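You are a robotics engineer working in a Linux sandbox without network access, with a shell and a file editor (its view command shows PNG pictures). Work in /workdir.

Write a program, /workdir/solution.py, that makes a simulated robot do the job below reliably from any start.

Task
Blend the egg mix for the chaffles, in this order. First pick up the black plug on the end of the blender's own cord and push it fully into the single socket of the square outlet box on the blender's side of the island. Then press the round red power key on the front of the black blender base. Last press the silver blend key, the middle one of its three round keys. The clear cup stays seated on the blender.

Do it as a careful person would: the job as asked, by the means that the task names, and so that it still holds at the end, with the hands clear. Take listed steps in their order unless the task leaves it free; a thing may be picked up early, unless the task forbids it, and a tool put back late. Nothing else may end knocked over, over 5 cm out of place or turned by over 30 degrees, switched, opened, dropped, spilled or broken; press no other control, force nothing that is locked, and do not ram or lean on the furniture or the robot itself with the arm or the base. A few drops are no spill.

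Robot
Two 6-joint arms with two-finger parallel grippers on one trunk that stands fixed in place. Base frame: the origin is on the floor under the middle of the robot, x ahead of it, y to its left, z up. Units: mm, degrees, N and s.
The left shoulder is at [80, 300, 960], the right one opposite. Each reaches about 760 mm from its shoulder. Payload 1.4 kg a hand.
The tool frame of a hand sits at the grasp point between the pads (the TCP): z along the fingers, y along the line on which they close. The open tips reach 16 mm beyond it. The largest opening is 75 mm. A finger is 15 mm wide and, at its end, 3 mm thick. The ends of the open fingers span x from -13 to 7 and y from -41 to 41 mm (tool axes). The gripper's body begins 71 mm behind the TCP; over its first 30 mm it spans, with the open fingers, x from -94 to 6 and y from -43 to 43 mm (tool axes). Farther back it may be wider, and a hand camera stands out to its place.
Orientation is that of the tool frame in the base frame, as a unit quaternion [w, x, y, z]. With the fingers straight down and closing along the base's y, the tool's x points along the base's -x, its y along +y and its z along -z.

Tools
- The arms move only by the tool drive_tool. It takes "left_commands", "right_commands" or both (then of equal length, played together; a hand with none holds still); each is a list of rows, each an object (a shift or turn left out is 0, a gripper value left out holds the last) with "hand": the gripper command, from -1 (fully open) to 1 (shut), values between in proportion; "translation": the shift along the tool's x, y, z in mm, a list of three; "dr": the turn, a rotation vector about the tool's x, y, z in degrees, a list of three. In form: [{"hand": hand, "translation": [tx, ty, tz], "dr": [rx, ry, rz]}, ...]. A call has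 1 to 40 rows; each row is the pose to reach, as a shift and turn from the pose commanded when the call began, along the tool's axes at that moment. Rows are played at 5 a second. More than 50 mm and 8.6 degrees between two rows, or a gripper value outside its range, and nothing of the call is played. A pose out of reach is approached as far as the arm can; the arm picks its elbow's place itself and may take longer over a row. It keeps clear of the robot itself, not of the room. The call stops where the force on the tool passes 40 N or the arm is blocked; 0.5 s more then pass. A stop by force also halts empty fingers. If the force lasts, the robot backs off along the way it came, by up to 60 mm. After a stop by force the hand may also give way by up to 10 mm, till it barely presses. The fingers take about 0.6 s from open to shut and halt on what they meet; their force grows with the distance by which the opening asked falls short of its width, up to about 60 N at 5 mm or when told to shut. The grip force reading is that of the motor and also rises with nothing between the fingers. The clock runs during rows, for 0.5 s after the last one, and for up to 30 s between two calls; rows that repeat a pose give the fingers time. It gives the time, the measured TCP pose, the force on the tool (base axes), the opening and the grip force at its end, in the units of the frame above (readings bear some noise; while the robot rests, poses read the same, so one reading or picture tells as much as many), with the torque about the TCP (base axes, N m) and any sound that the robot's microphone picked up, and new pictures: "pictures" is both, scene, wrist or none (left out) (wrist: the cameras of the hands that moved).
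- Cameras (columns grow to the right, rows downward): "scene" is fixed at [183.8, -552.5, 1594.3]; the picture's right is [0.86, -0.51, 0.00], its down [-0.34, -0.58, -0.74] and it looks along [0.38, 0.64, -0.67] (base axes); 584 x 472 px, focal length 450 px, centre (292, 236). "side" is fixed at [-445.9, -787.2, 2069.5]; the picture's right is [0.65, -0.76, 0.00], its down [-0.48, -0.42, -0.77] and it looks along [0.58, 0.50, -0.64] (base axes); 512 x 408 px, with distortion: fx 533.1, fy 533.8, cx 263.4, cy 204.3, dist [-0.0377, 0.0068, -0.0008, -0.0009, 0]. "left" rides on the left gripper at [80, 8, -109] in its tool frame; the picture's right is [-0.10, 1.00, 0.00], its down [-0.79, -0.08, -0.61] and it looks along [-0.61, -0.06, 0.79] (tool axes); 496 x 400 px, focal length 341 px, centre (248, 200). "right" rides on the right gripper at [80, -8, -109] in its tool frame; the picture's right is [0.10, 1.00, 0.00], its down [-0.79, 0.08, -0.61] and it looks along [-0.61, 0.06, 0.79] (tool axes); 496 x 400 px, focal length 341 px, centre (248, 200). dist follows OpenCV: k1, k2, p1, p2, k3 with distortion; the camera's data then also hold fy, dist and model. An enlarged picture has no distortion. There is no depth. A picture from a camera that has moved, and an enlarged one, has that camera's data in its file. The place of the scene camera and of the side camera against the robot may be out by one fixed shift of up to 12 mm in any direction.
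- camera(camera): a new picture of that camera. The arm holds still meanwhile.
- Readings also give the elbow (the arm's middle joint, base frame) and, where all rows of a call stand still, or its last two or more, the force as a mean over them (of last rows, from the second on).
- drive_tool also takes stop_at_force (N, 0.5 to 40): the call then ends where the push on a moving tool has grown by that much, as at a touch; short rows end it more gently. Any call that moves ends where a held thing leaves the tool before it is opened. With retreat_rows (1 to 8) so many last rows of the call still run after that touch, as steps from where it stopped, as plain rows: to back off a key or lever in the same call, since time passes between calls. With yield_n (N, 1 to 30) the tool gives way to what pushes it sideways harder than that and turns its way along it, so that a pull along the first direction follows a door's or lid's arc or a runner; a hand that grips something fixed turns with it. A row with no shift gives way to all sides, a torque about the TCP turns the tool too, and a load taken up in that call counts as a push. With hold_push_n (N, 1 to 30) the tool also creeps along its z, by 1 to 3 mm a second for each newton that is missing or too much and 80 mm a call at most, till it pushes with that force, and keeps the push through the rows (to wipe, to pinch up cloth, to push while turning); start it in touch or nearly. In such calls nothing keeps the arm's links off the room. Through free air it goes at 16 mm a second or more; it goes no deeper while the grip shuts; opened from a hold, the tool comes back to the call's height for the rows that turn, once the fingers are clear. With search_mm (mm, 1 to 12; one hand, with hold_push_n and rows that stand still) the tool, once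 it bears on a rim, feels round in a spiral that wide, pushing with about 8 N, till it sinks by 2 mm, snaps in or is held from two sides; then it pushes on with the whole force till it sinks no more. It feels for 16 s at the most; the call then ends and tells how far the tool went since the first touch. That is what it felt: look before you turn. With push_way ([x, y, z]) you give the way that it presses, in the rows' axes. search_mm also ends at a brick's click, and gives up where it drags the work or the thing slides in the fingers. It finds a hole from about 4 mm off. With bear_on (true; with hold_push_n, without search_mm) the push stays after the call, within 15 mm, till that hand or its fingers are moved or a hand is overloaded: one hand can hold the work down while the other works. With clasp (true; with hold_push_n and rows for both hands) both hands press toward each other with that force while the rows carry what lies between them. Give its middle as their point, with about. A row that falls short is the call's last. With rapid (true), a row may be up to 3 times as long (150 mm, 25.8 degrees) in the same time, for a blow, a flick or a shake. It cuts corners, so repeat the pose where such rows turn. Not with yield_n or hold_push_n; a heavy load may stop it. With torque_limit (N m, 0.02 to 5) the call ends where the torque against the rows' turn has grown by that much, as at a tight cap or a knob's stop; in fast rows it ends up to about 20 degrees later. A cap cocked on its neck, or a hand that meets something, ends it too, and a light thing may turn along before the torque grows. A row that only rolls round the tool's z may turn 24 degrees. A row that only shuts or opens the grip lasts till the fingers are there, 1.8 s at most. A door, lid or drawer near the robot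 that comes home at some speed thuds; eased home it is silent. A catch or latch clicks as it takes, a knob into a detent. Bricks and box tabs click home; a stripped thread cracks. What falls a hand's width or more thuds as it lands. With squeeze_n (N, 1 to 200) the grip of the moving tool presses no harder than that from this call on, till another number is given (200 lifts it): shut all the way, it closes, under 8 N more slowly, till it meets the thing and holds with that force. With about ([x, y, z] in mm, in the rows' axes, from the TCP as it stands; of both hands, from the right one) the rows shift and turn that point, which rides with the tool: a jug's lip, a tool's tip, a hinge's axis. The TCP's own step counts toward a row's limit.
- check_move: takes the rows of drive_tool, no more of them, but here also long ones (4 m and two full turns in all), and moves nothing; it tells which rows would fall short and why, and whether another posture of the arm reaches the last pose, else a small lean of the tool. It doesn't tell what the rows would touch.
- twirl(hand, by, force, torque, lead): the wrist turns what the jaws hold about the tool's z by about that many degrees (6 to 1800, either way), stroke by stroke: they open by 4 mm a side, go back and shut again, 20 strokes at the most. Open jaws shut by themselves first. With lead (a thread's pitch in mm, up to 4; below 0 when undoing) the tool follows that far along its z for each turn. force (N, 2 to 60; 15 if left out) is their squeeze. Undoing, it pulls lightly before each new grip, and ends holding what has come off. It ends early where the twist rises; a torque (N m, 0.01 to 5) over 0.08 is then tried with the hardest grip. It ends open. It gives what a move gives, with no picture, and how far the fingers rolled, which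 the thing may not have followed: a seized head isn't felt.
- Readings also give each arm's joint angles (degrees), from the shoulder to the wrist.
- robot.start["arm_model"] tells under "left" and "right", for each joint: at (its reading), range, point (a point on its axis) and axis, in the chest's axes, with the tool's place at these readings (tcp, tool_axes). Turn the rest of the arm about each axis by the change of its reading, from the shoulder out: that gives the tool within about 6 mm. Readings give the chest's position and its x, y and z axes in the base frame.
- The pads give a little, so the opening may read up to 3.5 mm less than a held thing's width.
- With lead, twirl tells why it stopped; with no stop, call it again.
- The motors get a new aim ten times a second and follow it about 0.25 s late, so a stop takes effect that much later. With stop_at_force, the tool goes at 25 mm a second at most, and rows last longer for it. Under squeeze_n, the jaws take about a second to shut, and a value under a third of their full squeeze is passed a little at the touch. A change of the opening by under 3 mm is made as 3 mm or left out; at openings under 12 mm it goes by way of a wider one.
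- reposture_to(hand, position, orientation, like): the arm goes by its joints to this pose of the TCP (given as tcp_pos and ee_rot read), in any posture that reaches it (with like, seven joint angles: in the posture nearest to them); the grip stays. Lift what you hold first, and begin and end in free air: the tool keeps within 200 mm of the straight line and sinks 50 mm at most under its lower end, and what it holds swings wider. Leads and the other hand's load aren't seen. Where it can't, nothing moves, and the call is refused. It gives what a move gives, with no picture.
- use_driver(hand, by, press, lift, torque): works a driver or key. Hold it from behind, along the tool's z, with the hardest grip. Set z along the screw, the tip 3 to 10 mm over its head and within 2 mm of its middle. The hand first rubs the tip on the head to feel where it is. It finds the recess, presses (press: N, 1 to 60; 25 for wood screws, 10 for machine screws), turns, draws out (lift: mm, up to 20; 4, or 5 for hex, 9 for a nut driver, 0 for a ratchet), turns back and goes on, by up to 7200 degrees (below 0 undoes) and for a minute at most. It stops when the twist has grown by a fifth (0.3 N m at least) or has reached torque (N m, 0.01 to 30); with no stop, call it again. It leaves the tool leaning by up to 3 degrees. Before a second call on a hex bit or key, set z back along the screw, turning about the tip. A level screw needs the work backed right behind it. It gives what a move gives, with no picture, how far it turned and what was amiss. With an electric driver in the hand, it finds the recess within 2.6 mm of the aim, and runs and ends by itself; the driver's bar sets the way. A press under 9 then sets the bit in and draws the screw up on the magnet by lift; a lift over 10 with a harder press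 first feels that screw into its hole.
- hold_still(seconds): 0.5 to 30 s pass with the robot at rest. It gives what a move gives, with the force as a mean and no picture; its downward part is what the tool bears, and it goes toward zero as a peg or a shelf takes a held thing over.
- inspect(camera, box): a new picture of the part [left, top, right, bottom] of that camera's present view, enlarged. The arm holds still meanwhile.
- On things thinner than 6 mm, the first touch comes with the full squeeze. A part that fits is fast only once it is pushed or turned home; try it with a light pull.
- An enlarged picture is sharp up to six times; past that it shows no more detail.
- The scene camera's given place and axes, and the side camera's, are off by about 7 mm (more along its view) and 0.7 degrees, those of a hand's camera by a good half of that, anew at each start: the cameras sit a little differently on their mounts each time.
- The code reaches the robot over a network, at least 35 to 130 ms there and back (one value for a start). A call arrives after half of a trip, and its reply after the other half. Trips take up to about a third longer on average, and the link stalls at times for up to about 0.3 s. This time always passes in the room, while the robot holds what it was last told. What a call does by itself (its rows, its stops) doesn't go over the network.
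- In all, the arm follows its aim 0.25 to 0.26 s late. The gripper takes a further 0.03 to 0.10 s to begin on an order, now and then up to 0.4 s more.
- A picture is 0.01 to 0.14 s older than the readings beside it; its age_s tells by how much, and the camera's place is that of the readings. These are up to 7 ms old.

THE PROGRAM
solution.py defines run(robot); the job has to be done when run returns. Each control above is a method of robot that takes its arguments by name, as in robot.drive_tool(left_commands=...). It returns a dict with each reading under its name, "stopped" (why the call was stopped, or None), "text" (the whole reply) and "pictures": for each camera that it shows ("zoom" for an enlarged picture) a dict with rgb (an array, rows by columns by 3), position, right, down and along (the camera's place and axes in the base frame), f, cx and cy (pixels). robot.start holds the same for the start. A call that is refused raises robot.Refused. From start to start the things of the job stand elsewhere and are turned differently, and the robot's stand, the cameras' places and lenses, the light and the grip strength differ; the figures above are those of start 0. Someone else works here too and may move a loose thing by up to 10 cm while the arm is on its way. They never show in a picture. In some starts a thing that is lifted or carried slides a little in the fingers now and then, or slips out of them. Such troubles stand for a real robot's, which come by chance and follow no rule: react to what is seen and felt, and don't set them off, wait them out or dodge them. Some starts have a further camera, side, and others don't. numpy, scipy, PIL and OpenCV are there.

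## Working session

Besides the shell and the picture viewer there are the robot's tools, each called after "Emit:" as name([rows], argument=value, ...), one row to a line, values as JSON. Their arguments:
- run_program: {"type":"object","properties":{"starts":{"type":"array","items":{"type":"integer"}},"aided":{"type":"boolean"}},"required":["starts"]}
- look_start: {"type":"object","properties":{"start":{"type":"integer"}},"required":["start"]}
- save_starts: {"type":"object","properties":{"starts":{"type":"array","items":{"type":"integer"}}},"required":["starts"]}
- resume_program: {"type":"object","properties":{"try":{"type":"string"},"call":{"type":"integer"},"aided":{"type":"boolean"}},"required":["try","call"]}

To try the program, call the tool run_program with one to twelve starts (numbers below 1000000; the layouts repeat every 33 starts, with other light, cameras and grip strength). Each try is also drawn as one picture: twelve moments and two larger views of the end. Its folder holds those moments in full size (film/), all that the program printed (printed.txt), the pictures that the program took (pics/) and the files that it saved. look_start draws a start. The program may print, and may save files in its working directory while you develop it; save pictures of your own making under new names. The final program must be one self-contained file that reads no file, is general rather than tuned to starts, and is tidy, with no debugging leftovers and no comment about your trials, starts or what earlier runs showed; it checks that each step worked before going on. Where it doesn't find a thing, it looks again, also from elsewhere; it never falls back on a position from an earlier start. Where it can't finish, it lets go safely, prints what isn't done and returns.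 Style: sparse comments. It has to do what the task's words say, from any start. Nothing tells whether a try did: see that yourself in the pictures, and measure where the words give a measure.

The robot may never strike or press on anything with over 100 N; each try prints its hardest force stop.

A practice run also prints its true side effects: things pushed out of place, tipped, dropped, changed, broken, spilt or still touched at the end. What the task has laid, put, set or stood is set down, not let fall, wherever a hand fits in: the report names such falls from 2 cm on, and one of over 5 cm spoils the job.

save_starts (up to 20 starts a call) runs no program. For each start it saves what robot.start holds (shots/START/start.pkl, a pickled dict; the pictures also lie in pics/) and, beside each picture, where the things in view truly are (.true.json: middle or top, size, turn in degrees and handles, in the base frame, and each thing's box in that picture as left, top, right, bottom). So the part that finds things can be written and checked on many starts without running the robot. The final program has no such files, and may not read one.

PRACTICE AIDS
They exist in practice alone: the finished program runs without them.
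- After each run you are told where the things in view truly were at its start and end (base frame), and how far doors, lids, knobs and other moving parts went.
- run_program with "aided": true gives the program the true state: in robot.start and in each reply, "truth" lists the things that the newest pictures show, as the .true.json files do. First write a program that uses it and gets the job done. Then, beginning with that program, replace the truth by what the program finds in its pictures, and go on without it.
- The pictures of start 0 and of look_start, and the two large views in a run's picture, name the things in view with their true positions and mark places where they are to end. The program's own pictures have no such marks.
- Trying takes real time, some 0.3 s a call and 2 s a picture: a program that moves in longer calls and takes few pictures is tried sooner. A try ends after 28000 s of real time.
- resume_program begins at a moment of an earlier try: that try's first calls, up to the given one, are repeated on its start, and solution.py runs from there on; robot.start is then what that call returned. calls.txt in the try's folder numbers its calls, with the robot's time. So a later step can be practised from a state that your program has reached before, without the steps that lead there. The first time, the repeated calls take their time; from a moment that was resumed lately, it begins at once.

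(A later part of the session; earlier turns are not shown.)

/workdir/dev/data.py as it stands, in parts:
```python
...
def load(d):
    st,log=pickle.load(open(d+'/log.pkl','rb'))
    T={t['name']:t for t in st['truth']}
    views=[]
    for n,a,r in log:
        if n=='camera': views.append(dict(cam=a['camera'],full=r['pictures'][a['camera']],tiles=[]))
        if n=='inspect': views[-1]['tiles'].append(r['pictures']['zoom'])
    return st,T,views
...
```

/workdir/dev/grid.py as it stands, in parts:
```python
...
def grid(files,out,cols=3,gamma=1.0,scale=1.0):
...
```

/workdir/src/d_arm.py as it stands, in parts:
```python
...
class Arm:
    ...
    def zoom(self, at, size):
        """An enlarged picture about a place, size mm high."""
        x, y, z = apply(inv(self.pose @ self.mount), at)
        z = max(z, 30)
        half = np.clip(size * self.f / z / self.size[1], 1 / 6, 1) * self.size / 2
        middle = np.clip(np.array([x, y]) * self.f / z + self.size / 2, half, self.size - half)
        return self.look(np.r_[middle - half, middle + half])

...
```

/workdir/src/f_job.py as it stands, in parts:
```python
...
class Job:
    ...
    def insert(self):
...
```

```bash
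cd /workdir && cat src/e_find.py src/f_job.py; cat dev/core.py dev/rec.py dev/devsol.py
```

```text
# ----------------------------------------------------------------- finding

def find_socket(arm):
    """Look for the socket from where the hand stands; its level top also corrects the hand's pose."""
    for guess in white_squares(arm.look()):
        view = arm.zoom(guess[:3, 3], 150)
        turns = [nudged(guess, turn=Z * (quarter + t)) for quarter in range(0, 360, 90) for t in (-5, 0, 5)]
        poses = [P for T in turns for P in around(view, T, (-25, -12, 0, 12, 25))]
        score, seen = locate(view, SOCKET, poses, 16, tries=8)
        seen = max((fit([view], SOCKET, seen @ pose(R=rot(Z * t)), (3, 2), blur=(0.7, 0.4, 0.2))[0] for t in range(0, 360, 90)),
                   key=lambda T: quality(view, SOCKET, T))
        dbg('socket', score, quality(view, SOCKET, seen), seen[:3, 3], turn_of(seen))  #DBG
        if quality(view, SOCKET, seen) > 0.55:
            return set_level(arm, seen, np.eye(3), PLATE_HEIGHT, 0.5)


def find_panel(arm):
    """Look for the three keys from where the hand stands."""
    for place in red_discs(arm.look()):
        facing = heading(place - (arm.pose @ arm.mount)[:3, 3]) - 90
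        view = arm.zoom(place + level(facing) * 30 + Z * 15, 150)
        place = min(red_discs(view), key=lambda p: np.linalg.norm(p - place), default=place)
        turns = [pose(place, rot(Z * (facing + t)) @ PANEL_SLOPE) @ pose(X * 36) for t in range(-60, 61, 10)]
        poses = [P for T in turns for P in around(view, T, range(-30, 31, 10))]
        score, seen = locate(view, PANEL, poses, 12, (15, 5), tries=8)
        dbg('panel', score, seen[:3, 3], turn_of(seen @ pose(R=PANEL_SLOPE.T)))  #DBG
        if score > 0.75:
            return set_level(arm, seen, PANEL_SLOPE, KEY_HEIGHT, 1.5)


def set_level(arm, seen, slope, height, doubt):
    """Correct the hand's pose by a thing that stands on the worktop, and give that thing's pose."""
    def ideal(T):
        return pose([*T[:2, 3], WORKTOP + height], rot(Z * heading(T[:3, 0])) @ slope)

    return ideal(arm.correct(seen, ideal(seen), [1e3, 1e3, 3, doubt, doubt, 1e3]) @ seen)


def plug_guesses(view, middle, blender):
    """The likeliest resting poses of the plug near a place on the worktop."""
    resting, ranked = np.array(resting_poses()), []
    pitch = 36 * view.f / np.linalg.norm(middle - view.eye)
    for pixel in itertools.product(*(np.arange(pitch / 2, n, pitch) for n in view.size)):
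        place = view.on_level(pixel, WORKTOP + 25)
        if np.linalg.norm(place - middle) < 260 and BLENDER.distance(apply(inv(blender), [place]))[0] > -15:
            poses = resting.copy()
            poses[:, :3, 3] += place - Z * 25
            ranked += sorted(zip(*scan(view, PLUG, poses, 19)), key=lambda r: -r[0])[:3]
    found = []
    for score, T in sorted(ranked, key=lambda r: -r[0])[:12]:
        T = fit([view], PLUG, T, (15, 8))[0]
        found.append((likeness(view, T), T))
    return found


def likeness(view, T):
    """How well the plug at T explains a picture: sharp edges round a smooth, grey inside."""
    inner = apply(T, PLUG.sketch(T[:3, :3].T @ unit(apply(T, PLUG.middle) - view.eye))[2])
    inner = inner[view.shows(inner)]
    if len(inner) < 4:
        return 0.0
    u, v = view.project(inner).round().astype(int).T
    return quality(view, PLUG, T) - 0.5 * max(0, 0.6 - view.plain[v, u].mean())


def follow(view, shape, T, span=10, trust=(8, 4), enough=0.75):
    """Fit a shape that is expected near T; gives (quality, pose)."""
    near = fit([view], shape, T, trust)[0]
    found = [(quality(view, shape, near) if gap(T, near)[1] < 3 * trust[1] else 0.0, near)]
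    if found[0][0] < enough:
        found.append(locate(view, shape, around(view, T, (-span, 0, span), (trust[1], 2 * trust[1])), span, trust))
    return max(found, key=lambda f: f[0])
# ----------------------------------------------------------------- the job

PIN_TIPS = -19 * Z
FINGERTIP = np.array([1, 0, 16.0])
HIGH = WORKTOP + 165


def backed(T, back, up=0):
    return nudged(T, Z * up - T[:3, 2] * back)


class Job:
    def __init__(self, robot):
        self.robot = robot
        self.left, self.right = Arm(robot, 'left'), Arm(robot, 'right')
        self.socket = self.panel = self.blender = None
        self.held = None            # the plug's pose in the left hand

    def clearance(self, T, width=75):
        """The room between a hand at T and the worktop or the blender."""
        points = apply(T, np.vstack([HAND, finger_shape(width).corners]))
        room = points[:, 2].min() - WORKTOP
        if self.blender is not None:
            room = min(room, BLENDER.distance(apply(inv(self.blender), points)).min())
        return room

    def travel(self, arm, goal):
        """Go to a pose by a way above the things on the worktop."""
        ways = [goal]
        if np.linalg.norm((goal - arm.pose)[:2, 3]) > 40:
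            ways[:0] = [nudged(T, Z * (HIGH - T[2, 3])) for T in (arm.pose, goal) if T[2, 3] < HIGH - 20]
        arm.move(*ways, step=45, turn=8)

    def go_look(self, arm, at, azimuth, dip, distance):
        for T in arm.lookouts(at, azimuth, dip, distance):
            if T[2, 3] > HIGH - 40 and self.clearance(T) > 50:
                self.travel(arm, T)
                return True
        return False

    def park(self, arm):
        side = np.sign(arm.points[0, 1])
        self.travel(arm, pose([380, side * 290, HIGH + 20], pointing(0, 35)))

    def survey(self):
        for arm in (self.left, self.right):
            x, y, _ = arm.pose[:3, 3]
            arm.move(pose([min(x - 20, 350), y, HIGH], pointing(0, 25)), step=45, grip=OPEN)
        for y, azimuth in ((310, 0), (420, 15), (200, -15), (310, -25)):
            if self.socket is None and self.go_look(self.left, np.array([600, y, WORKTOP + PLATE_HEIGHT]), azimuth, 38, 340):
                self.socket = find_socket(self.left)
        if self.socket is None:
            raise Failed('the socket was not found')
        for y, azimuth in ((-110, 32), (-30, 45), (-200, 15), (-110, 50)):
            if self.panel is None and self.go_look(self.right, np.array([650, y, WORKTOP + KEY_HEIGHT]), azimuth, 18, 330):
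                self.panel = find_panel(self.right)
        if self.panel is None:
            raise Failed('the keys were not found')
        turn = rot(Z * heading(self.panel[:3, 0]))
        self.blender = pose([*self.panel[:2, 3], WORKTOP], turn) @ pose(Y * BASE_BEHIND_KEYS)
        tr('survey', self)  #DBG

    def find_plug(self):
        """Search the worktop beside the blender from one lookout after another."""
        middle = apply(self.blender, [-165, -15, 25])
        ahead = heading(self.blender[:3, 0])
        for arm, turn, dip in ((self.left, 15, 38), (self.right, 92, 30), (self.left, -15, 30), (self.left, 45, 38),
                               (self.right, 75, 38), (self.left, 0, 45)):
            if not self.go_look(arm, middle, ahead + turn, dip, 340):
                continue
            guesses = []
            for box in ([0, 0, 0.57, 0.57], [0.43, 0, 1, 0.57]):
                view = arm.look(np.tile(arm.size, 2) * box)
                guesses += plug_guesses(view, middle, self.blender)
                keep('tile', view, middle=middle, blender=self.blender)  #DBG
            for score, guess in distinct(guesses, 25, 2):
                if score > 0.55:
                    view = arm.zoom(apply(guess, PLUG.middle), 110)
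                    _, plug = follow(view, PLUG, guess, 6, (10, 6), 0.9)
                    tr(f'guess {arm.side} {score:.2f} {likeness(view, plug):.2f}', self, plug, view)  #DBG
                    if likeness(view, plug) > 0.78:
                        if arm is self.right:
                            self.park(arm)
                        return plug
            if arm is self.right:
                self.park(arm)
        raise Failed('the plug was not found')

    def seat_for(self, held):
        """The better of the two ways to seat a plug that is held so: (reach to spare, pose of the plug)."""
        seats = [self.socket @ pose(R=rot(Z * half)) for half in (0, 180)]
        spare = [min(self.left.solve(nudged(S, Z * up) @ inv(held))[1] for up in (0, 45)) for S in seats]
        return max(spare), seats[int(np.argmax(spare))]

    def grasp_for(self, plug):
        """The left hand's pose, in the plug's frame, from which the plug can be seated."""
        options = []
        for quarter, tilt in itertools.product(range(0, 360, 90), (50, 55, 60, 65)):
            if abs(heading((plug[:3, :3] @ pointing(quarter, tilt))[:, 2]) + 25) > 90:
                continue
            at_socket = self.seat_for(inv(pose(Z * 19, pointing(quarter, tilt))))[0]
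            for skew in (0, -10, 10, -20, 20, -30, 30):
                grasp = pose(Z * 19, pointing(quarter + skew, tilt))
                hand = plug @ grasp
                spare = min(self.left.solve(T)[1] for T in (hand, backed(hand, 60, 15)))
                room = self.clearance(hand, 66)
                worth = min(spare, 10) + min(at_socket, 14) + min(room, 15) - abs(skew) * 0.5 - abs(tilt - 55) * 0.2
                if min(spare, at_socket) > 1 and room > 2:
                    options.append((worth, grasp, (quarter, tilt, skew, round(spare), round(at_socket), round(room))))
        best = max(options, key=lambda o: o[0], default=None)
        dbg('grasp', best and best[2])  #DBG

    def see_plug(self, arm, plug, span=10, trust=(8, 5), size=110):
        view = arm.zoom(apply(plug, PLUG.middle), size)
        score, seen = follow(view, PLUG, plug, span, trust)
        tr(f'see {arm.side} {score:.2f}', self, seen, view)  #DBG
        return seen if score > 0.55 else None

    def pick(self, plug, grasp):
        """Close in on the plug, looking again at each stage, and grip it."""
        arm = self.left
        self.travel(arm, backed(plug @ grasp, 75, 20))
        for span, back, up in ((20, 35, 3), (8, 0, 0), (5, 0, 0)):
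            plug = self.see_plug(arm, plug, span)
            if plug is None:
                arm.move(backed(arm.pose, 50, 30))
                return False
            if gap(arm.pose, plug @ grasp)[0] > 2.5:
                arm.settle(backed(plug @ grasp, back, up), 3, step=15, grip=opening(66))
        arm.grip(SHUT)
        tr(f'shut {arm.width}', self)  #DBG
        if arm.width < 12:
            arm.move(backed(arm.pose, 50, 30), grip=OPEN)
            return False
        self.held = inv(pose(grasp[:3, 3], pointing(90 * round(heading(grasp[:3, 2]) / 90), np.degrees(np.arccos(-grasp[2, 2])))))
        arm.settle(nudged(arm.pose, Z * 65), 8, step=15)
        return self.check_hold()

    def check_hold(self):
        arm = self.left
        plug = self.see_plug(arm, arm.pose @ self.held, 8, (5, 8)) if arm.width > 12 else None
        self.held = None if plug is None else inv(arm.pose) @ plug
        return plug is not None

    def see_both(self, span=6):
        """The held plug and the socket in one picture; gives the plug's pose in the socket's frame."""
        arm = self.left
        plug = arm.pose @ self.held
        view = arm.zoom((self.socket[:3, 3] + plug[:3, 3]) / 2 + Z * 12, 80 + plug[2, 3] - self.socket[2, 3])
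        plug_score, plug = follow(view, PLUG, plug, 5, (3, 4), 0.6)
        view.hiders.append((PLUG, plug))
        score, socket = follow(view, SOCKET, self.socket, span, (6, 2), 0.65)
        view.hiders.pop()  #DBG
        tr(f'both {plug_score:.2f} {score:.2f}', self, self.socket @ inv(socket) @ plug, view, [(PLUG, plug), (SOCKET, socket)])  #DBG
        if min(score, plug_score) < 0.4:
            return None
        self.held = inv(arm.pose) @ plug
        arm.bias = inv(arm.reading) @ self.socket @ inv(socket) @ arm.pose
        return inv(socket) @ plug

    def creep(self, aim):
        """Come to a command with every joint turning one way, so that friction acts alike each time."""
        arm = self.left
        joints = arm.solve(aim)[0]
        arm.play([arm.forward(joints + np.array([2, -2.5, -2.5, 3, 3, 3]) * k)[0] for k in (1, 1, 0.75, 0.5, 0.25, 0.1, 0, 0)])

    def line_up(self, seat):
        arm = self.left
        for height in (32, 23, 23, 23, 23, 23, 23, 23):
            if self.see_both(14 if height > 30 else 6) is None:
                return False
            plug, goal = arm.pose @ self.held, nudged(seat, Z * height)
            miss = apply(plug, PIN_TIPS) - apply(goal, PIN_TIPS)
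            if height < 30 and np.linalg.norm(miss[:2]) < 0.8 and abs(miss[2]) < 3.5 and gap(plug, goal)[1] < 2:
                return True
            self.creep(goal @ inv(plug) @ arm.aim @ arm.bias)
        return True

    def insert(self):
        arm = self.left
        seat = self.seat_for(self.held)[1]
        arm.settle(nudged(seat, Z * 50) @ inv(self.held), 8)
        for _ in range(4):
            if not self.line_up(seat):
                return False
            plug = arm.pose @ self.held
            start, height = arm.aim @ arm.bias, plug[2, 3] - seat[2, 3]

            def pressing(force, down):
                return arm.pushing(nudged(start, -Z * down), -Z * force, apply(plug, PIN_TIPS) - Z * down)

            arm.play([pressing(0, d) for d in np.linspace(1, 8, 5)] + [pressing(f, 8 + f) for f in np.linspace(1, 7, 6)]
                     + [pressing(2, 14)] * 2)
            tr('entered', self)  #DBG
            if (arm.pose @ self.held)[2, 3] - seat[2, 3] < 14:
                break
            arm.play(between(arm.aim @ arm.bias, nudged(start, Z * 8), 10, 3))
        else:
            return False
        for force in (27, 31, 35, 38):
            forces = np.r_[np.linspace(4, force, 12), force, np.linspace(force, 1, 10), 1]
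            reply = arm.play([pressing(f, height - 2) for f in forces])
            where = self.see_both()
            dbg('pushed', force, reply.get('heard'))  #DBG
            if where is not None and where[2, 3] < 1.5:
                return True
        return False

    def let_go(self):
        arm = self.left
        arm.grip(opening(60))
        self.held = None
        arm.move(backed(arm.pose, 45, 5), backed(arm.pose, 80, 40), step=15)

    def press(self, across):
        """Press the key that lies so far to the right of the middle one."""
        arm = self.right
        options = []
        for turn, tilt in itertools.product((0, -10, 10, -20, -30), (66, 60, 72, 54)):
            R = pointing(heading(-self.panel[:3, 2]) + turn, tilt)
            T = pose(apply(self.panel, X * across) - R @ FINGERTIP, R)
            spare = min(arm.solve(backed(T, back))[1] for back in (-20, 60))
            options.append((min(spare, 10) - 0.2 * abs(turn) - 0.2 * abs(tilt - 66), T))
        touch = inv(self.panel) @ max(options, key=lambda o: o[0])[1]
        arm.grip(SHUT, 1)
        arm.move(backed(self.panel @ touch, 60))
        for back in (25, 15, 15):
            view = arm.zoom(apply(self.panel, Y * 5), 120)
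            score, seen = follow(view, PANEL, self.panel, 12, (8, 3))
            tr(f'panel {score:.2f} {offset(self.panel, seen)} {apply(inv(seen) @ arm.pose, FINGERTIP)}', self, None, view, [(PANEL, seen)])  #DBG
            arm.bias = inv(arm.reading) @ self.panel @ inv(seen) @ arm.pose
            arm.settle(backed(self.panel @ touch, back))
        start = arm.pose
        for depth in (25, 32):  #DBG
            reply = arm.move(backed(start, -depth), step=5)
            tr(f'press {depth} {reply.get("heard")} {reply["right_wrist_force"]} {apply(inv(self.panel) @ arm.pose, FINGERTIP)}', self)  #DBG
            if reply.get('heard'):
                break
        reply = arm.move(backed(start, 45), step=15)
        view = arm.zoom(apply(self.panel, Y * 15), 120)
        tr(f'after {reply.get("heard")}', self, None, view, [(PANEL, self.panel)])  #DBG

    def plug_in(self):
        for _ in range(4):
            plug = self.find_plug()
            grasp = self.grasp_for(plug) if plug[2, 2] > 0.9 else None
            if grasp is None:
                raise Failed('the plug cannot be gripped')
            if self.pick(plug, grasp):
                break
        else:
            raise Failed('the plug could not be picked up')
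        if not self.insert():
            raise Failed('the plug is not in')
        self.let_go()
        self.park(self.left)


def run(robot):
    job = Job(robot)
    try:
        job.survey()
        job.plug_in()
        job.press(-36)
        job.press(0)
        job.park(job.right)
    except Failed as why:
        print('Not done:', why)
import glob as _g, time as _t
_t0=_t.time()
def dbg(*a):
    import numpy as np
    print(*[round(float(x),2) if isinstance(x,(float,np.floating)) else x for x in a],file=DBGF,flush=True)
import sys; DBGF=sys.stdout
for _f in sorted(_g.glob('/workdir/src/*.py')): exec(compile(open(_f).read(),_f,'exec'))
np.set_printoptions(precision=1,suppress=True,linewidth=200)
import json,pickle
def pic(f):
    p=json.load(open(f[:-3]+'json')); p={k:np.array(v) for k,v in p.items()}; p['rgb']=cv2.imread(f)[:,:,::-1].copy(); return p
def draw(v,items,k=1,gamma=.7,crop=None):
    im=(255*(v.rgb[:,:,::-1]/255.)**gamma).astype(np.uint8)
    if k!=1: im=cv2.resize(im,None,fx=k,fy=k,interpolation=cv2.INTER_CUBIC if k>1 else cv2.INTER_AREA)
    im=np.ascontiguousarray(im)
    for (sh,T),c in zip(items,[(0,255,0),(0,0,255),(255,255,0),(255,0,255),(0,255,255)]*9):
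        P=apply(T,sh.outline(apply(inv(T),v.eye))[0]); s=v.shows(P) if not any(sh is h[0] for h in v.hiders) else np.ones(len(P),bool)
        for u in (v.project(P[s])+.5)*k-.5: cv2.circle(im,(int(round(u[0])),int(round(u[1]))),0 if k<2 else 1,c,-1)
    if crop:
        sh,T=items[0]; u=(v.project(apply(T,sh.middle))+.5)*k
        im=cv2.getRectSubPix(im,crop,(float(round(u[0]))+.5,float(round(u[1]))+.5))
    return im
def slim(v): return dict(rgb=v.rgb,f=v.f,cx=v.centre[0]+.5,cy=v.centre[1]+.5,frame=v.frame,hand=v.hiders[0][1] if v.hiders else None)
def fat(p,w=75): return View(p,p['frame'],[(finger_shape(w,1),p['hand']),(PALM,p['hand'])] if p['hand'] is not None else [])
KEPT=[]; SHOTS=[]
def keep(tag,view,**k): KEPT.append(dict(tag=tag,view=slim(view),width=75,truth=dict(ROBOT.truth),**k))
def tr(tag,job,plug=None,view=None,items=None):
    T=job.robot.truth; t=T.get('blender plug'); s=''
    if tag=='survey' and t:
        s=f"S {job.socket[:2,3]-T['socket']['centre'][:2]} {heading(job.socket[:3,0]):.1f} K {job.panel[:2,3]-T['blend key']['handles'][0][:2]} {heading(job.panel[:3,0]):.1f}"
    elif tag.startswith(('press','after')) and t: s=str([T[k]['now'] for k in('power key','blend key','pulse key') if k in T])
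    elif tag.startswith('panel'): pass
    else:
        if plug is not None:
            c=apply(plug,Z*14.5); s=f"at {c} yaw {heading(plug[:3,0]):.0f} tilt {np.degrees(np.arccos(plug[2,2])):.0f}"
            if tag.startswith('both'): s=f"rel {apply(inv(job.socket),plug[:3,3])} yaw {heading(plug[:3,0])-heading(job.socket[:3,0]):.1f} lean {np.degrees(job.socket[:3,:3].T@plug[:3,2])[:2]}"
        if t:
            c=np.array(t['centre'])
            if tag.startswith(('both','entered')): c=rot(Z*45)@(c-T['socket']['centre']-Z*25.5)
            s+=f" | true {c} {t['yaw']} {t['tilt']}"
    dbg(f'{job.robot.clock:.0f}s',f'#{len(SHOTS)}' if view is not None else '',tag,s)
    if view is not None:
        im=draw(view,items or [(PLUG,plug)],k=.62); cv2.putText(im,f'{len(SHOTS)} {tag[:24]}',(2,12),0,.42,(0,255,255),1); SHOTS.append(im)
        KEPT.append(dict(tag=tag,view=slim(view),plug=plug,items=[T_ for _,T_ in items or []],truth=dict(T),width=(job.left.width,job.right.width)))
def main(robot,body=None):
    global DBGF,ROBOT
    from rec import Rec
    from grid import grid
    DBGF=open('dbg.txt','w'); ROBOT=Rec(robot)
    try: (body or run)(ROBOT)
    finally:
        if SHOTS: grid(SHOTS,'shots.png',6)
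        pickle.dump(KEPT,open('kept.pkl','wb'))
        dbg('cpu',_t.process_time(),'real',_t.time()-_t0,'heard',ROBOT.heard)
import pickle
class Rec:
    """wraps robot; logs calls"""
    def __init__(s,r):
        s.r=r; s.start=dict(r.start); s.log=[]; s.Refused=r.Refused; s.truth={}; s.clock=0; s.heard=[]
        if 'arm_model' not in s.start:
            st=pickle.load(open('/workdir/shots/0/start.pkl','rb'))
            s.start['arm_model']=st['arm_model']
        s.note(s.start)
    def note(s,r):
        for t in r.get('truth',[]) or []: s.truth[t['name']]=t
        s.clock=r.get('clock',s.clock)
        if r.get('heard'): s.heard.append((s.clock,r['heard']))
    def __getattr__(s,n):
        f=getattr(s.r,n)
        def g(**k):
            r=f(**k); s.note(r); return r
        return g
import sys; sys.path.insert(0,'/workdir/dev')
import core
run=core.main
```

```bash
cd /workdir && cat runs/014_start2/dbg.txt; ls runs/014_start2 runs/014_start2/film runs/014_start2/pics; cat runs/014_start2/calls.txt | cut -c1-200; cat runs/014_start1/dbg.txt
```

```text
calib left 0.94 [ 1.4  0.  -0.2  0.1  0.1 -0. ]
calib right 0.96 [-1.6 -2.3  1.6 -0.   0.1  0. ]
socket 0.97 0.97 [601.  307.6 977.1] [  2.   -3.8 -47.2]
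panel 0.97 [ 644.1 -107.1 1029.7] [  1.    0.8 -40.8]
9s  survey S [ 1.7 -6.2] -47.2 K [-2.8  2.7] -40.8
12s #0 guess left 0.71 0.86 at [590.8  42.6 952.7] yaw 55 tilt 4 | true [597.  56. 947.] -122.0 5
grasp (270, 55, 0, 63, 41, 20)
23s #1 see left 0.90 at [595.   50.5 960. ] yaw 56 tilt 3 | true [597.  56. 947.] -122.0 5
26s #2 see left 0.90 at [594.6  49.8 959.3] yaw 55 tilt 4 | true [597.  56. 947.] -122.0 5
29s #3 see left 0.48 at [595.6  47.  960.4] yaw 54 tilt 10 | true [614.  47. 939.] -116.0 45
33s #4 guess left 0.71 0.72 at [644.  12. 921.] yaw 45 tilt 26 | true [614.  47. 939.] -116.0 45
33s #5 guess left 0.64 0.55 at [476.6   6.6 936.7] yaw -99 tilt 61 | true [614.  47. 939.] -116.0 45
40s #6 guess right 0.67 0.75 at [621.   59.3 933.5] yaw 72 tilt 53 | true [614.  47. 939.] -116.0 45
40s #7 guess right 0.57 0.51 at [484.9  -0.4 928.2] yaw -50 tilt 65 | true [614.  47. 939.] -116.0 45
50s #8 guess left 0.60 0.66 at [500.9 133.4 955.1] yaw -119 tilt 57 | true [614.  47. 939.] -116.0 45
50s #9 guess left 0.58 0.60 at [517.   83.2 915.7] yaw -141 tilt 67 | true [614.  47. 939.] -116.0 45
57s #10 guess left 0.64 0.79 at [606.6  21.6 936.6] yaw 62 tilt 47 | true [614.  47. 939.] -116.0 45
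cpu 35.39 real 118.49 heard []
runs/014_start2:
calls.txt
dbg.txt
film
film.png
kept.pkl
pics
printed.txt
shots.png
solution.py

runs/014_start2/film:
00_0s.png
01_6s.png
02_12s.png
03_19s.png
04_25s.png
05_31s.png
06_37s.png
07_43s.png
08_48s.png
09_54s.png
10_60s.png
11_62s.png

runs/014_start2/pics:
000_left.json
000_left.png
000_right.json
000_right.png
000_scene.json
000_scene.png
000_side.json
000_side.png
005_left.json
005_left.png
006_zoom.json
006_zoom.png
008_right.json
008_right.png
009_zoom.json
009_zoom.png
012_zoom.json
012_zoom.png
013_zoom.json
013_zoom.png
014_zoom.json
014_zoom.png
017_zoom.json
017_zoom.png
021_zoom.json
021_zoom.png
024_zoom.json
024_zoom.png
028_zoom.json
028_zoom.png
029_zoom.json
029_zoom.png
030_zoom.json
030_zoom.png
032_zoom.json
032_zoom.png
034_zoom.json
034_zoom.png
035_zoom.json
035_zoom.png
037_zoom.json
037_zoom.png
038_zoom.json
038_zoom.png
042_zoom.json
042_zoom.png
043_zoom.json
043_zoom.png
044_zoom.json
044_zoom.png
046_zoom.json
046_zoom.png
048_zoom.json
048_zoom.png
049_zoom.json
049_zoom.png
051_zoom.json
051_zoom.png
1 2.8 s drive_tool
2 4.6 s drive_tool
3 6.0 s drive_tool
4 6.0 s camera
5 6.2 s inspect
6 9.0 s drive_tool
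7 9.1 s camera
8 9.2 s inspect
9 12.2 s drive_tool
10 12.2 s inspect
11 16.8 s inspect
12 19.0 s inspect
13 22.8 s drive_tool
14 22.9 s inspect
15 25.1 s drive_tool
16 26.2 s drive_tool
17 26.2 s inspect
18 27.7 s drive_tool
19 28.8 s drive_tool
20 28.8 s inspect
21 31.0 s drive_tool
22 33.0 s drive_tool
23 33.0 s inspect
24 35.0 s inspect
25 37.4 s inspect
26 38.2 s inspect
27 40.4 s drive_tool
28 40.5 s inspect
29 42.5 s inspect
30 44.6 s inspect
31 45.4 s inspect
32 48.2 s drive_tool
33 49.8 s drive_tool
34 49.9 s inspect
35 52.0 s inspect
36 53.5 s inspect
37 54.4 s inspect
38 57.3 s drive_tool
39 57.4 s inspect
40 59.6 s inspect
41 61.7 s inspect
calib left 0.91 [ 1.6  1.4 -1.7  0.1  0.1 -0. ]
calib right 0.93 [-1.6  2.  -3.3  0.1  0.1 -0.1]
socket 0.98 0.98 [586.8 314.2 953. ] [ -1.3   1.  -43.4]
panel 0.97 [ 646.2 -109.5 1030.3] [  0.6  -0.5 -41.4]
9s  survey S [1.6 3.3] -43.4 K [-1.7  1.5] -41.4
12s #0 guess left 0.70 0.78 at [626.7  93.7 947.2] yaw 91 tilt 3 | true [625.  89. 947.] -90.0 3
12s #1 guess left 0.59 0.55 at [588.1  69.7 952.2] yaw -143 tilt 73 | true [625.  89. 947.] -90.0 3
21s #2 guess right 0.68 0.67 at [540.3 177.2 975.6] yaw -21 tilt 82 | true [625.  89. 947.] -90.0 3
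21s #3 guess right 0.68 0.84 at [630.2  97.5 946.2] yaw 91 tilt 4 | true [625.  89. 947.] -90.0 3
grasp (270, 50, 0, 48, 31, 8)
33s #4 see left 0.84 at [627.   90.6 948.4] yaw 91 tilt 4 | true [625.  89. 947.] -90.0 3
36s #5 see left 0.86 at [629.5  91.  945.6] yaw 90 tilt 3 | true [625.  89. 947.] -90.0 3
38s #6 see left 0.86 at [634.6  89.2 946.3] yaw 91 tilt 7 | true [631.  87. 948.] -90.0 6
42s  shut 28.8  | true [644.  84. 947.] -89.0 20
45s #7 see left 0.82 at [638.3  90.  956.8] yaw 87 tilt 18 | true [637.  87. 959.] -89.0 20
49s #8 both 0.81 0.89 rel [-0.9 -5.5 48.1] yaw 186.5 lean [-0.1  2.1] | true [-1.4 -4.2 47.5] -39.0 3
51s #9 both 0.83 0.63 rel [-4.4  6.4 47.6] yaw 182.5 lean [-0.7 -1.6] | true [-6.4  2.1 49.5] -45.0 1
54s #10 both 0.86 0.72 rel [-2.7 -2.4 25.5] yaw 178.2 lean [-0.5  0.8] | true [-2.8 -1.4 25.5] -47.0 1
57s #11 both 0.86 0.79 rel [-0.5 -1.1 22.9] yaw 178.9 lean [-0.1 -0.2] | true [-0.7 -0.7 23.5] -46.0 0
59s #12 both 0.84 0.82 rel [-0.   0.4 21.3] yaw 180.4 lean [0.2 0.3] | true [ 0.   0.  21.5] -44.0 1
62s  entered  | true [-0.7  0.7  6.5] -45.0 1
68s #13 both 0.63 0.89 rel [0.1 0.1 0. ] yaw 180.6 lean [0.3 0.4] | true [0.  0.  0.5] -45.0 1
pushed 27 snap
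79s #14 panel 0.96 [-1.3  1.5  2.3  0.1 -0.2  0.6] [-34.5  -2.6  63.2] 
82s #15 panel 0.94 [-0.5  0.3  0.7  0.3 -0.1  0.2] [-34.    1.1  21.4] 
85s #16 panel 0.92 [-0.3  0.1  0.2  0.  -0.   0.1] [-34.6   3.7  13.7] 
90s  press 25 None [-6.9, -2.6, -1.4] [-38.8  -1.1  -3.8] [0.6, -0.0, -0.0]
91s  press 32 click [-14.7, -6.1, 1.9] [-39.   -1.8  -6.7] [2.0, -0.0, -0.0]
93s #17 after None [-0.0, -0.0, -0.0]
95s #18 panel 0.93 [ 2.2 -3.8 -1.6 -0.6  0.1 -0.5] [-4.7 10.1 66.1] 
98s #19 panel 0.95 [-1.6  3.4  0.4 -0.1  0.2 -0. ] [ 4.5 -0.3 26.1] 
100s #20 panel 0.95 [ 0.7 -1.4 -0.3  0.2 -0.1 -0.1] [-0.7  1.5 13.8] 
103s  press 25 click [-8.1, -2.2, -0.8] [-0.7 -1.9 -4.9] [-0.0, 2.0, -0.0]
105s #21 after None [-0.0, -0.0, -0.0]
cpu 24.62 real 209.04 heard [(67.8, 'snap'), (91.4, 'click'), (103.0, 'click')]
```

```bash
cd /workdir && cat dev/grid.py && python -c "
import sys; sys.path.insert(0,'dev')
import cv2
from grid import grid
d='runs/014_start2/'
ims=[cv2.imread(d+'pics/%03d_zoom.png'%i) for i in (12,14,17,21)]
ims+=[cv2.resize(cv2.imread(d+'film/'+f),(496,400)) for f in ('03_19s.png','04_25s.png','05_31s.png','06_37s.png')]
grid(ims,'view/a.png',4)
"
```

```text
import sys,cv2,numpy as np
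def grid(files,out,cols=3,gamma=1.0,scale=1.0):
    ims=[]
    for f in files:
        im=cv2.imread(f) if isinstance(f,str) else f
        if gamma!=1: im=(255*(im/255.)**gamma).astype(np.uint8)
        if scale!=1: im=cv2.resize(im,None,fx=scale,fy=scale,interpolation=cv2.INTER_AREA if scale<1 else cv2.INTER_CUBIC)
        if isinstance(f,str): cv2.putText(im,f.split('/')[-1][:-4],(3,12),0,0.45,(0,255,0),1)
        ims.append(im)
    H=max(i.shape[0] for i in ims);W=max(i.shape[1] for i in ims)
    ims=[cv2.copyMakeBorder(i,0,H-i.shape[0],0,W-i.shape[1],0) for i in ims]
    while len(ims)%cols: ims.append(ims[0]*0)
    cv2.imwrite(out,np.vstack([np.hstack(ims[k:k+cols]) for k in range(0,len(ims),cols)]))
if __name__=='__main__':
    grid(sys.argv[5:],sys.argv[1],int(sys.argv[2]),float(sys.argv[3]),float(sys.argv[4]))
```

View /workdir/view/a.png

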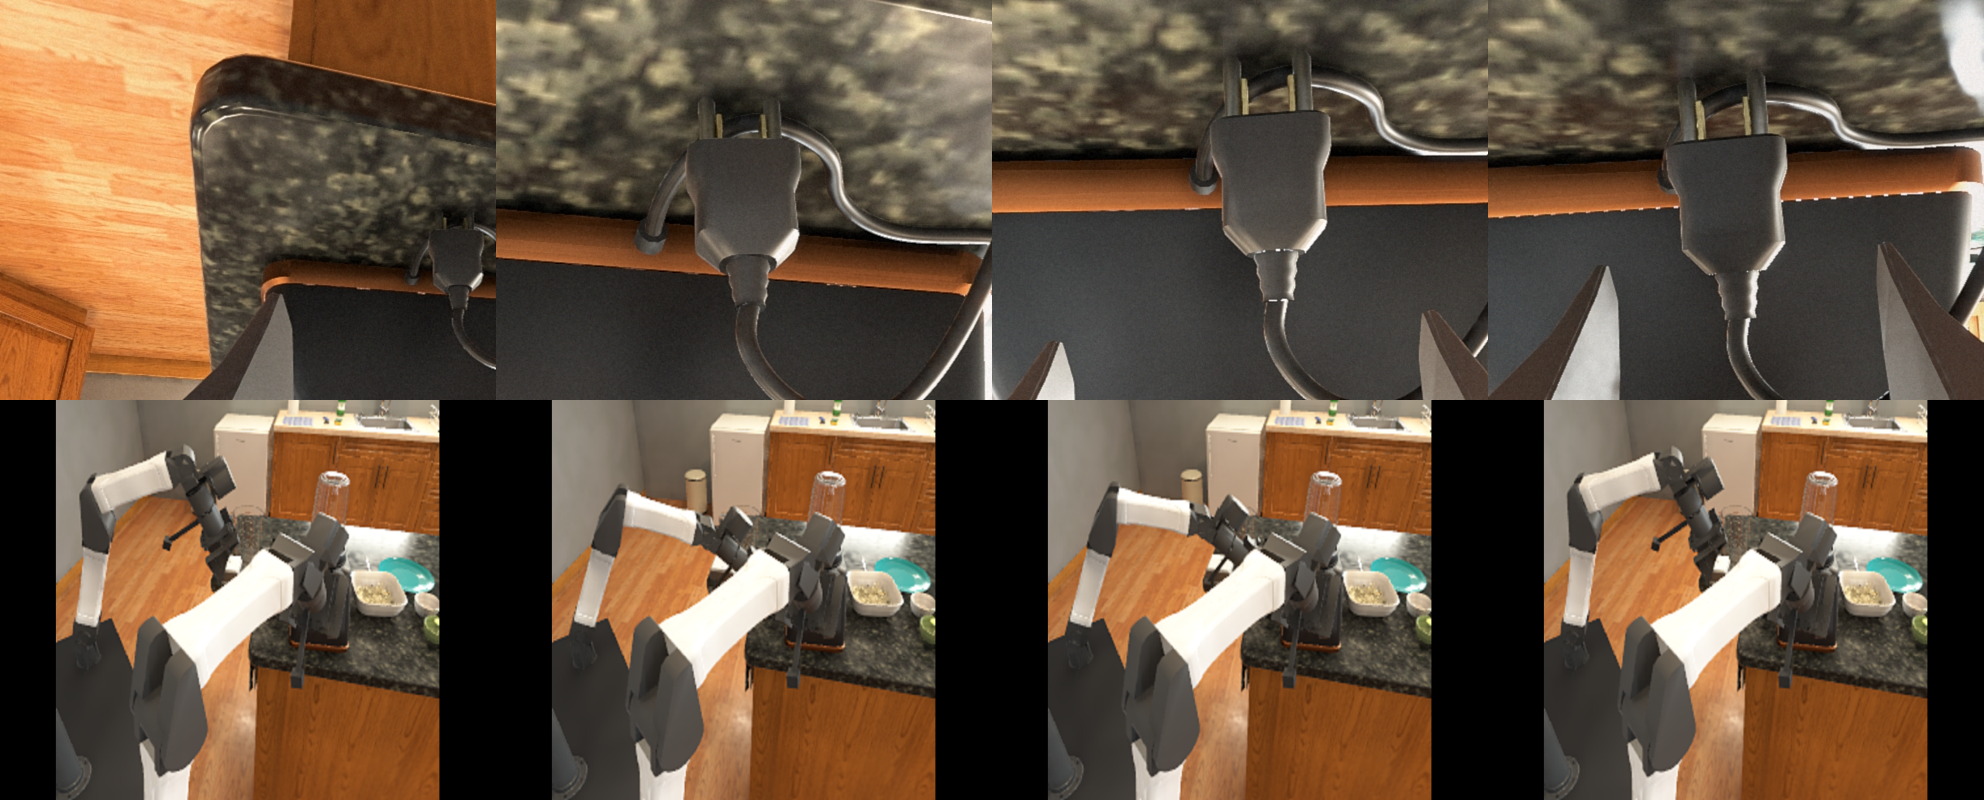

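```bash
cd /workdir && python -c "
import sys; sys.path.insert(0,'dev')
import cv2
from grid import grid
d='runs/014_start2/'
ims=[cv2.imread(d+'pics/%03d_zoom.png'%i)[::-1,::-1].copy() for i in (13,24,28,29,34,35,37,38)]
grid(ims,'view/a.png',4,0.7)
"
```

```text
(no output)
```

View /workdir/view/a.png

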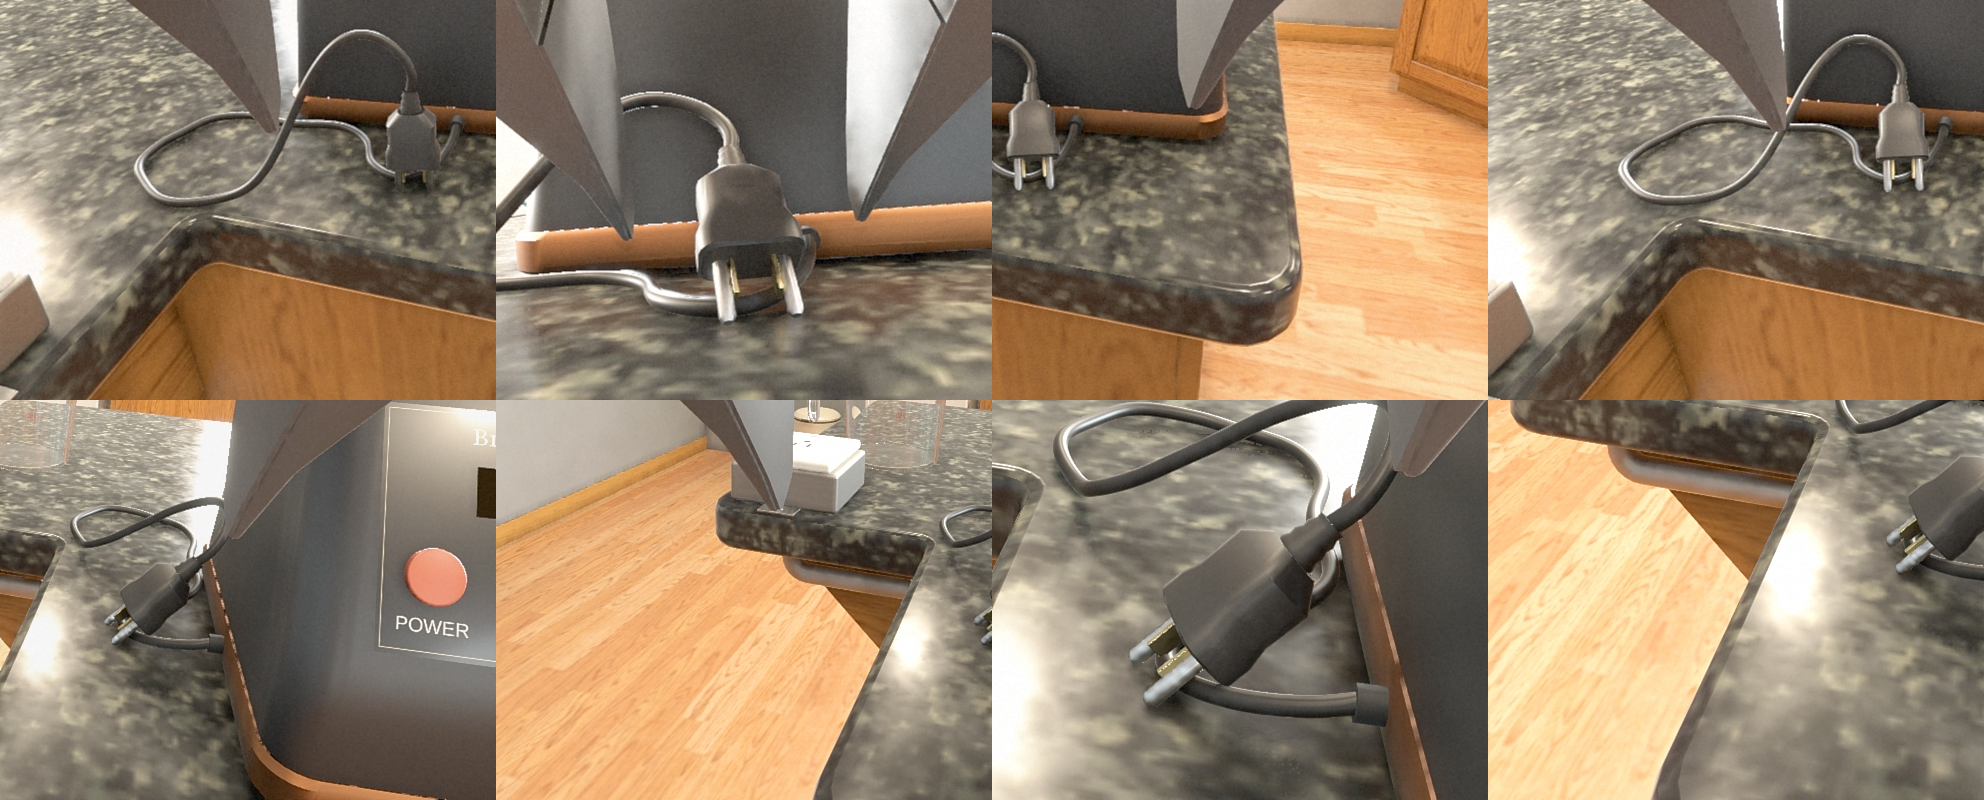

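```bash
cd /workdir && python -c "
import pickle,numpy as np
np.set_printoptions(precision=2,suppress=True)
st=pickle.load(open('shots/0/start.pkl','rb'))
for s in ('left',):
  for k,v in st['arm_model'][s].items(): print(k,np.array(v) if not isinstance(v,str) else v)
print(st['arm_model']['right']['range'])
import json
for n in range(33):
  try: T={t['name']:t for t in (lambda j:j if isinstance(j,list) else j['things'])(json.load(open(f'shots/{n}/pics/000_scene.true.json')))}
  except Exception as e: print(n,e); continue
  p=T.get('blender plug'); s=T.get('socket')
  if p: print(n,p['centre'],p['yaw'],p['tilt'],'rel',np.round(np.array(p['centre'])-s['centre'])[:2], end=' ;')
"; ls runs
```

```text
at [-0.17 26.66  0.   93.15 60.15 90.39 -0.37]
range [[-148.  173.]
 [ -88.  118.]
 [   0.    0.]
 [   2.  175.]
 [ -88.   88.]
 [   2.  178.]
 [-118.  118.]]
point [[ 60.  300.  -40.9]
 [ 80.  300.    0. ]
 [ 80.  300.    0. ]
 [198.4 300.4 235.9]
 [440.8 301.1 166.2]
 [480.4 301.3  92.2]
 [440.9 301.4  56.9]]
axis [[ 0.    0.   -1.  ]
 [-0.    1.    0.  ]
 [ 0.    0.    0.  ]
 [-0.    1.    0.  ]
 [-0.    1.    0.  ]
 [ 1.    0.    0.  ]
 [-0.   -0.01  1.  ]]
slides [False False False False False False False]
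tcp [397.  302.4 -74.1]
tool_axes [[-1.    0.   -0.  ]
 [ 0.    1.    0.01]
 [ 0.    0.01 -1.  ]]
[[-148.0, 173.0], [-88.0, 118.0], [0.0, 0.0], [2.0, 175.0], [-88.0, 88.0], [2.0, 178.0], [-118.0, 118.0]]
0 [582.0, 13.0, 947.0] -12.0 0 rel [  -7. -230.] ;1 [625.0, 89.0, 947.0] -90.0 3 rel [  36. -224.] ;2 [597.0, 56.0, 947.0] -122.0 5 rel [   8. -257.] ;3 [586.0, 47.0, 947.0] 116.0 5 rel [ -38. -302.] ;4 [606.0, 109.0, 947.0] -68.0 2 rel [  17. -204.] ;5 [516.0, 18.0, 947.0] -158.0 5 rel [ -73. -295.] ;6 [633.0, 53.0, 947.0] 145.0 1 rel [   9. -225.] ;7 [638.0, 84.0, 947.0] 76.0 0 rel [  14. -194.] ;8 [559.0, 64.0, 947.0] -104.0 0 rel [ -30. -249.] ;9 [655.0, 96.0, 948.0] -114.0 0 rel [  66. -217.] ;10 [579.0, 127.0, 947.0] 128.0 4 rel [ -10. -257.] ;11 [551.0, 16.0, 947.0] -141.0 1 rel [ -38. -297.] ;12 [539.0, 109.0, 947.0] -48.0 1 rel [ -15. -240.] ;13 [669.0, 80.0, 947.0] -31.0 1 rel [   9. -233.] ;14 [628.0, 71.0, 947.0] -147.0 4 rel [  39. -242.] ;15 [600.0, 139.0, 929.0] 33.0 67 rel [ -24. -210.] ;16 [590.0, 51.0, 947.0] 158.0 0 rel [   1. -262.] ;17 [640.0, 163.0, 928.0] 53.0 67 rel [  16. -186.] ;18 [540.0, -25.0, 929.0] 129.0 95 rel [ -84. -303.] ;19 [612.0, 116.0, 947.0] 82.0 0 rel [ -12. -233.] ;20 [612.0, 57.0, 947.0] 9.0 6 rel [ -12. -221.] ;21 [616.0, 100.0, 947.0] -180.0 1 rel [  62. -178.] ;22 [Errno 2] No such file or directory: 'shots/22/pics/000_scene.true.json'
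23 [550.0, 10.0, 947.0] -120.0 0 rel [ -39. -303.] ;24 [559.0, 11.0, 947.0] 166.0 0 rel [ -65. -338.] ;25 [593.0, 109.0, 947.0] 145.0 4 rel [   4. -275.] ;26 [581.0, -32.0, 947.0] -154.0 1 rel [ -43. -310.] ;27 [481.0, 32.0, 947.0] 96.0 5 rel [ -73. -317.] ;28 [569.0, 7.0, 930.0] -109.0 93 rel [ -91. -306.] ;29 [588.0, 89.0, 947.0] 104.0 2 rel [  -1. -224.] ;30 [640.0, 146.0, 947.0] 62.0 4 rel [  51. -167.] ;31 [600.0, 103.0, 947.0] -131.0 3 rel [  11. -210.] ;32 [572.0, 9.0, 947.0] -135.0 2 rel [ -17. -304.] ;003_start1
003_start18
004_start1
005_start1
006_start1
007_start1
008_start0
008_start13
008_start15
008_start17
008_start18
008_start2
008_start26
008_start27
008_start28
008_start3
008_start5
008_start9
009_start1
010_start1
011_start1
012_start1
013_start0
013_start13
013_start15
013_start27
014_start1
014_start13
014_start2
```

```bash
cd /workdir && ls runs/008_start15/pics | grep png | tr '\n' ' '; cat runs/008_start15/calls.txt | tr '\n' ';'; python -c "
import sys; sys.path.insert(0,'dev')
import cv2,glob
from grid import grid
ims=[]
for s in (15,17,18,28):
  fs=sorted(glob.glob(f'runs/008_start{s}/pics/*zoom.png'))
  print(fs)
  ims+=[cv2.imread(f)[::-1,::-1].copy() for f in fs[-4:]]
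grid(ims,'view/a.png',4,0.7,0.9)
"
```

```text
000_left.png 000_right.png 000_scene.png 000_side.png 005_right.png 006_zoom.png 007_zoom.png 009_left.png 010_zoom.png 012_left.png 013_zoom.png 014_zoom.png 017_left.png 018_zoom.png 019_zoom.png 1 1.8 s drive_tool;2 3.6 s drive_tool;3 5.3 s drive_tool;4 5.5 s camera;5 5.5 s inspect;6 5.6 s inspect;7 6.8 s drive_tool;8 6.8 s camera;9 6.9 s inspect;10 8.7 s drive_tool;11 8.7 s camera;12 8.8 s inspect;13 8.9 s inspect;14 10.4 s drive_tool;15 10.5 s camera;16 10.6 s inspect;17 10.6 s inspect;['runs/008_start15/pics/006_zoom.png', 'runs/008_start15/pics/007_zoom.png', 'runs/008_start15/pics/010_zoom.png', 'runs/008_start15/pics/013_zoom.png', 'runs/008_start15/pics/014_zoom.png', 'runs/008_start15/pics/018_zoom.png', 'runs/008_start15/pics/019_zoom.png']
['runs/008_start17/pics/006_zoom.png', 'runs/008_start17/pics/007_zoom.png', 'runs/008_start17/pics/010_zoom.png', 'runs/008_start17/pics/013_zoom.png', 'runs/008_start17/pics/014_zoom.png', 'runs/008_start17/pics/018_zoom.png', 'runs/008_start17/pics/019_zoom.png']
['runs/008_start18/pics/006_zoom.png', 'runs/008_start18/pics/007_zoom.png', 'runs/008_start18/pics/010_zoom.png', 'runs/008_start18/pics/013_zoom.png', 'runs/008_start18/pics/014_zoom.png', 'runs/008_start18/pics/017_zoom.png', 'runs/008_start18/pics/019_zoom.png']
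['runs/008_start28/pics/006_zoom.png', 'runs/008_start28/pics/007_zoom.png', 'runs/008_start28/pics/010_zoom.png', 'runs/008_start28/pics/013_zoom.png', 'runs/008_start28/pics/014_zoom.png', 'runs/008_start28/pics/018_zoom.png', 'runs/008_start28/pics/019_zoom.png']
```

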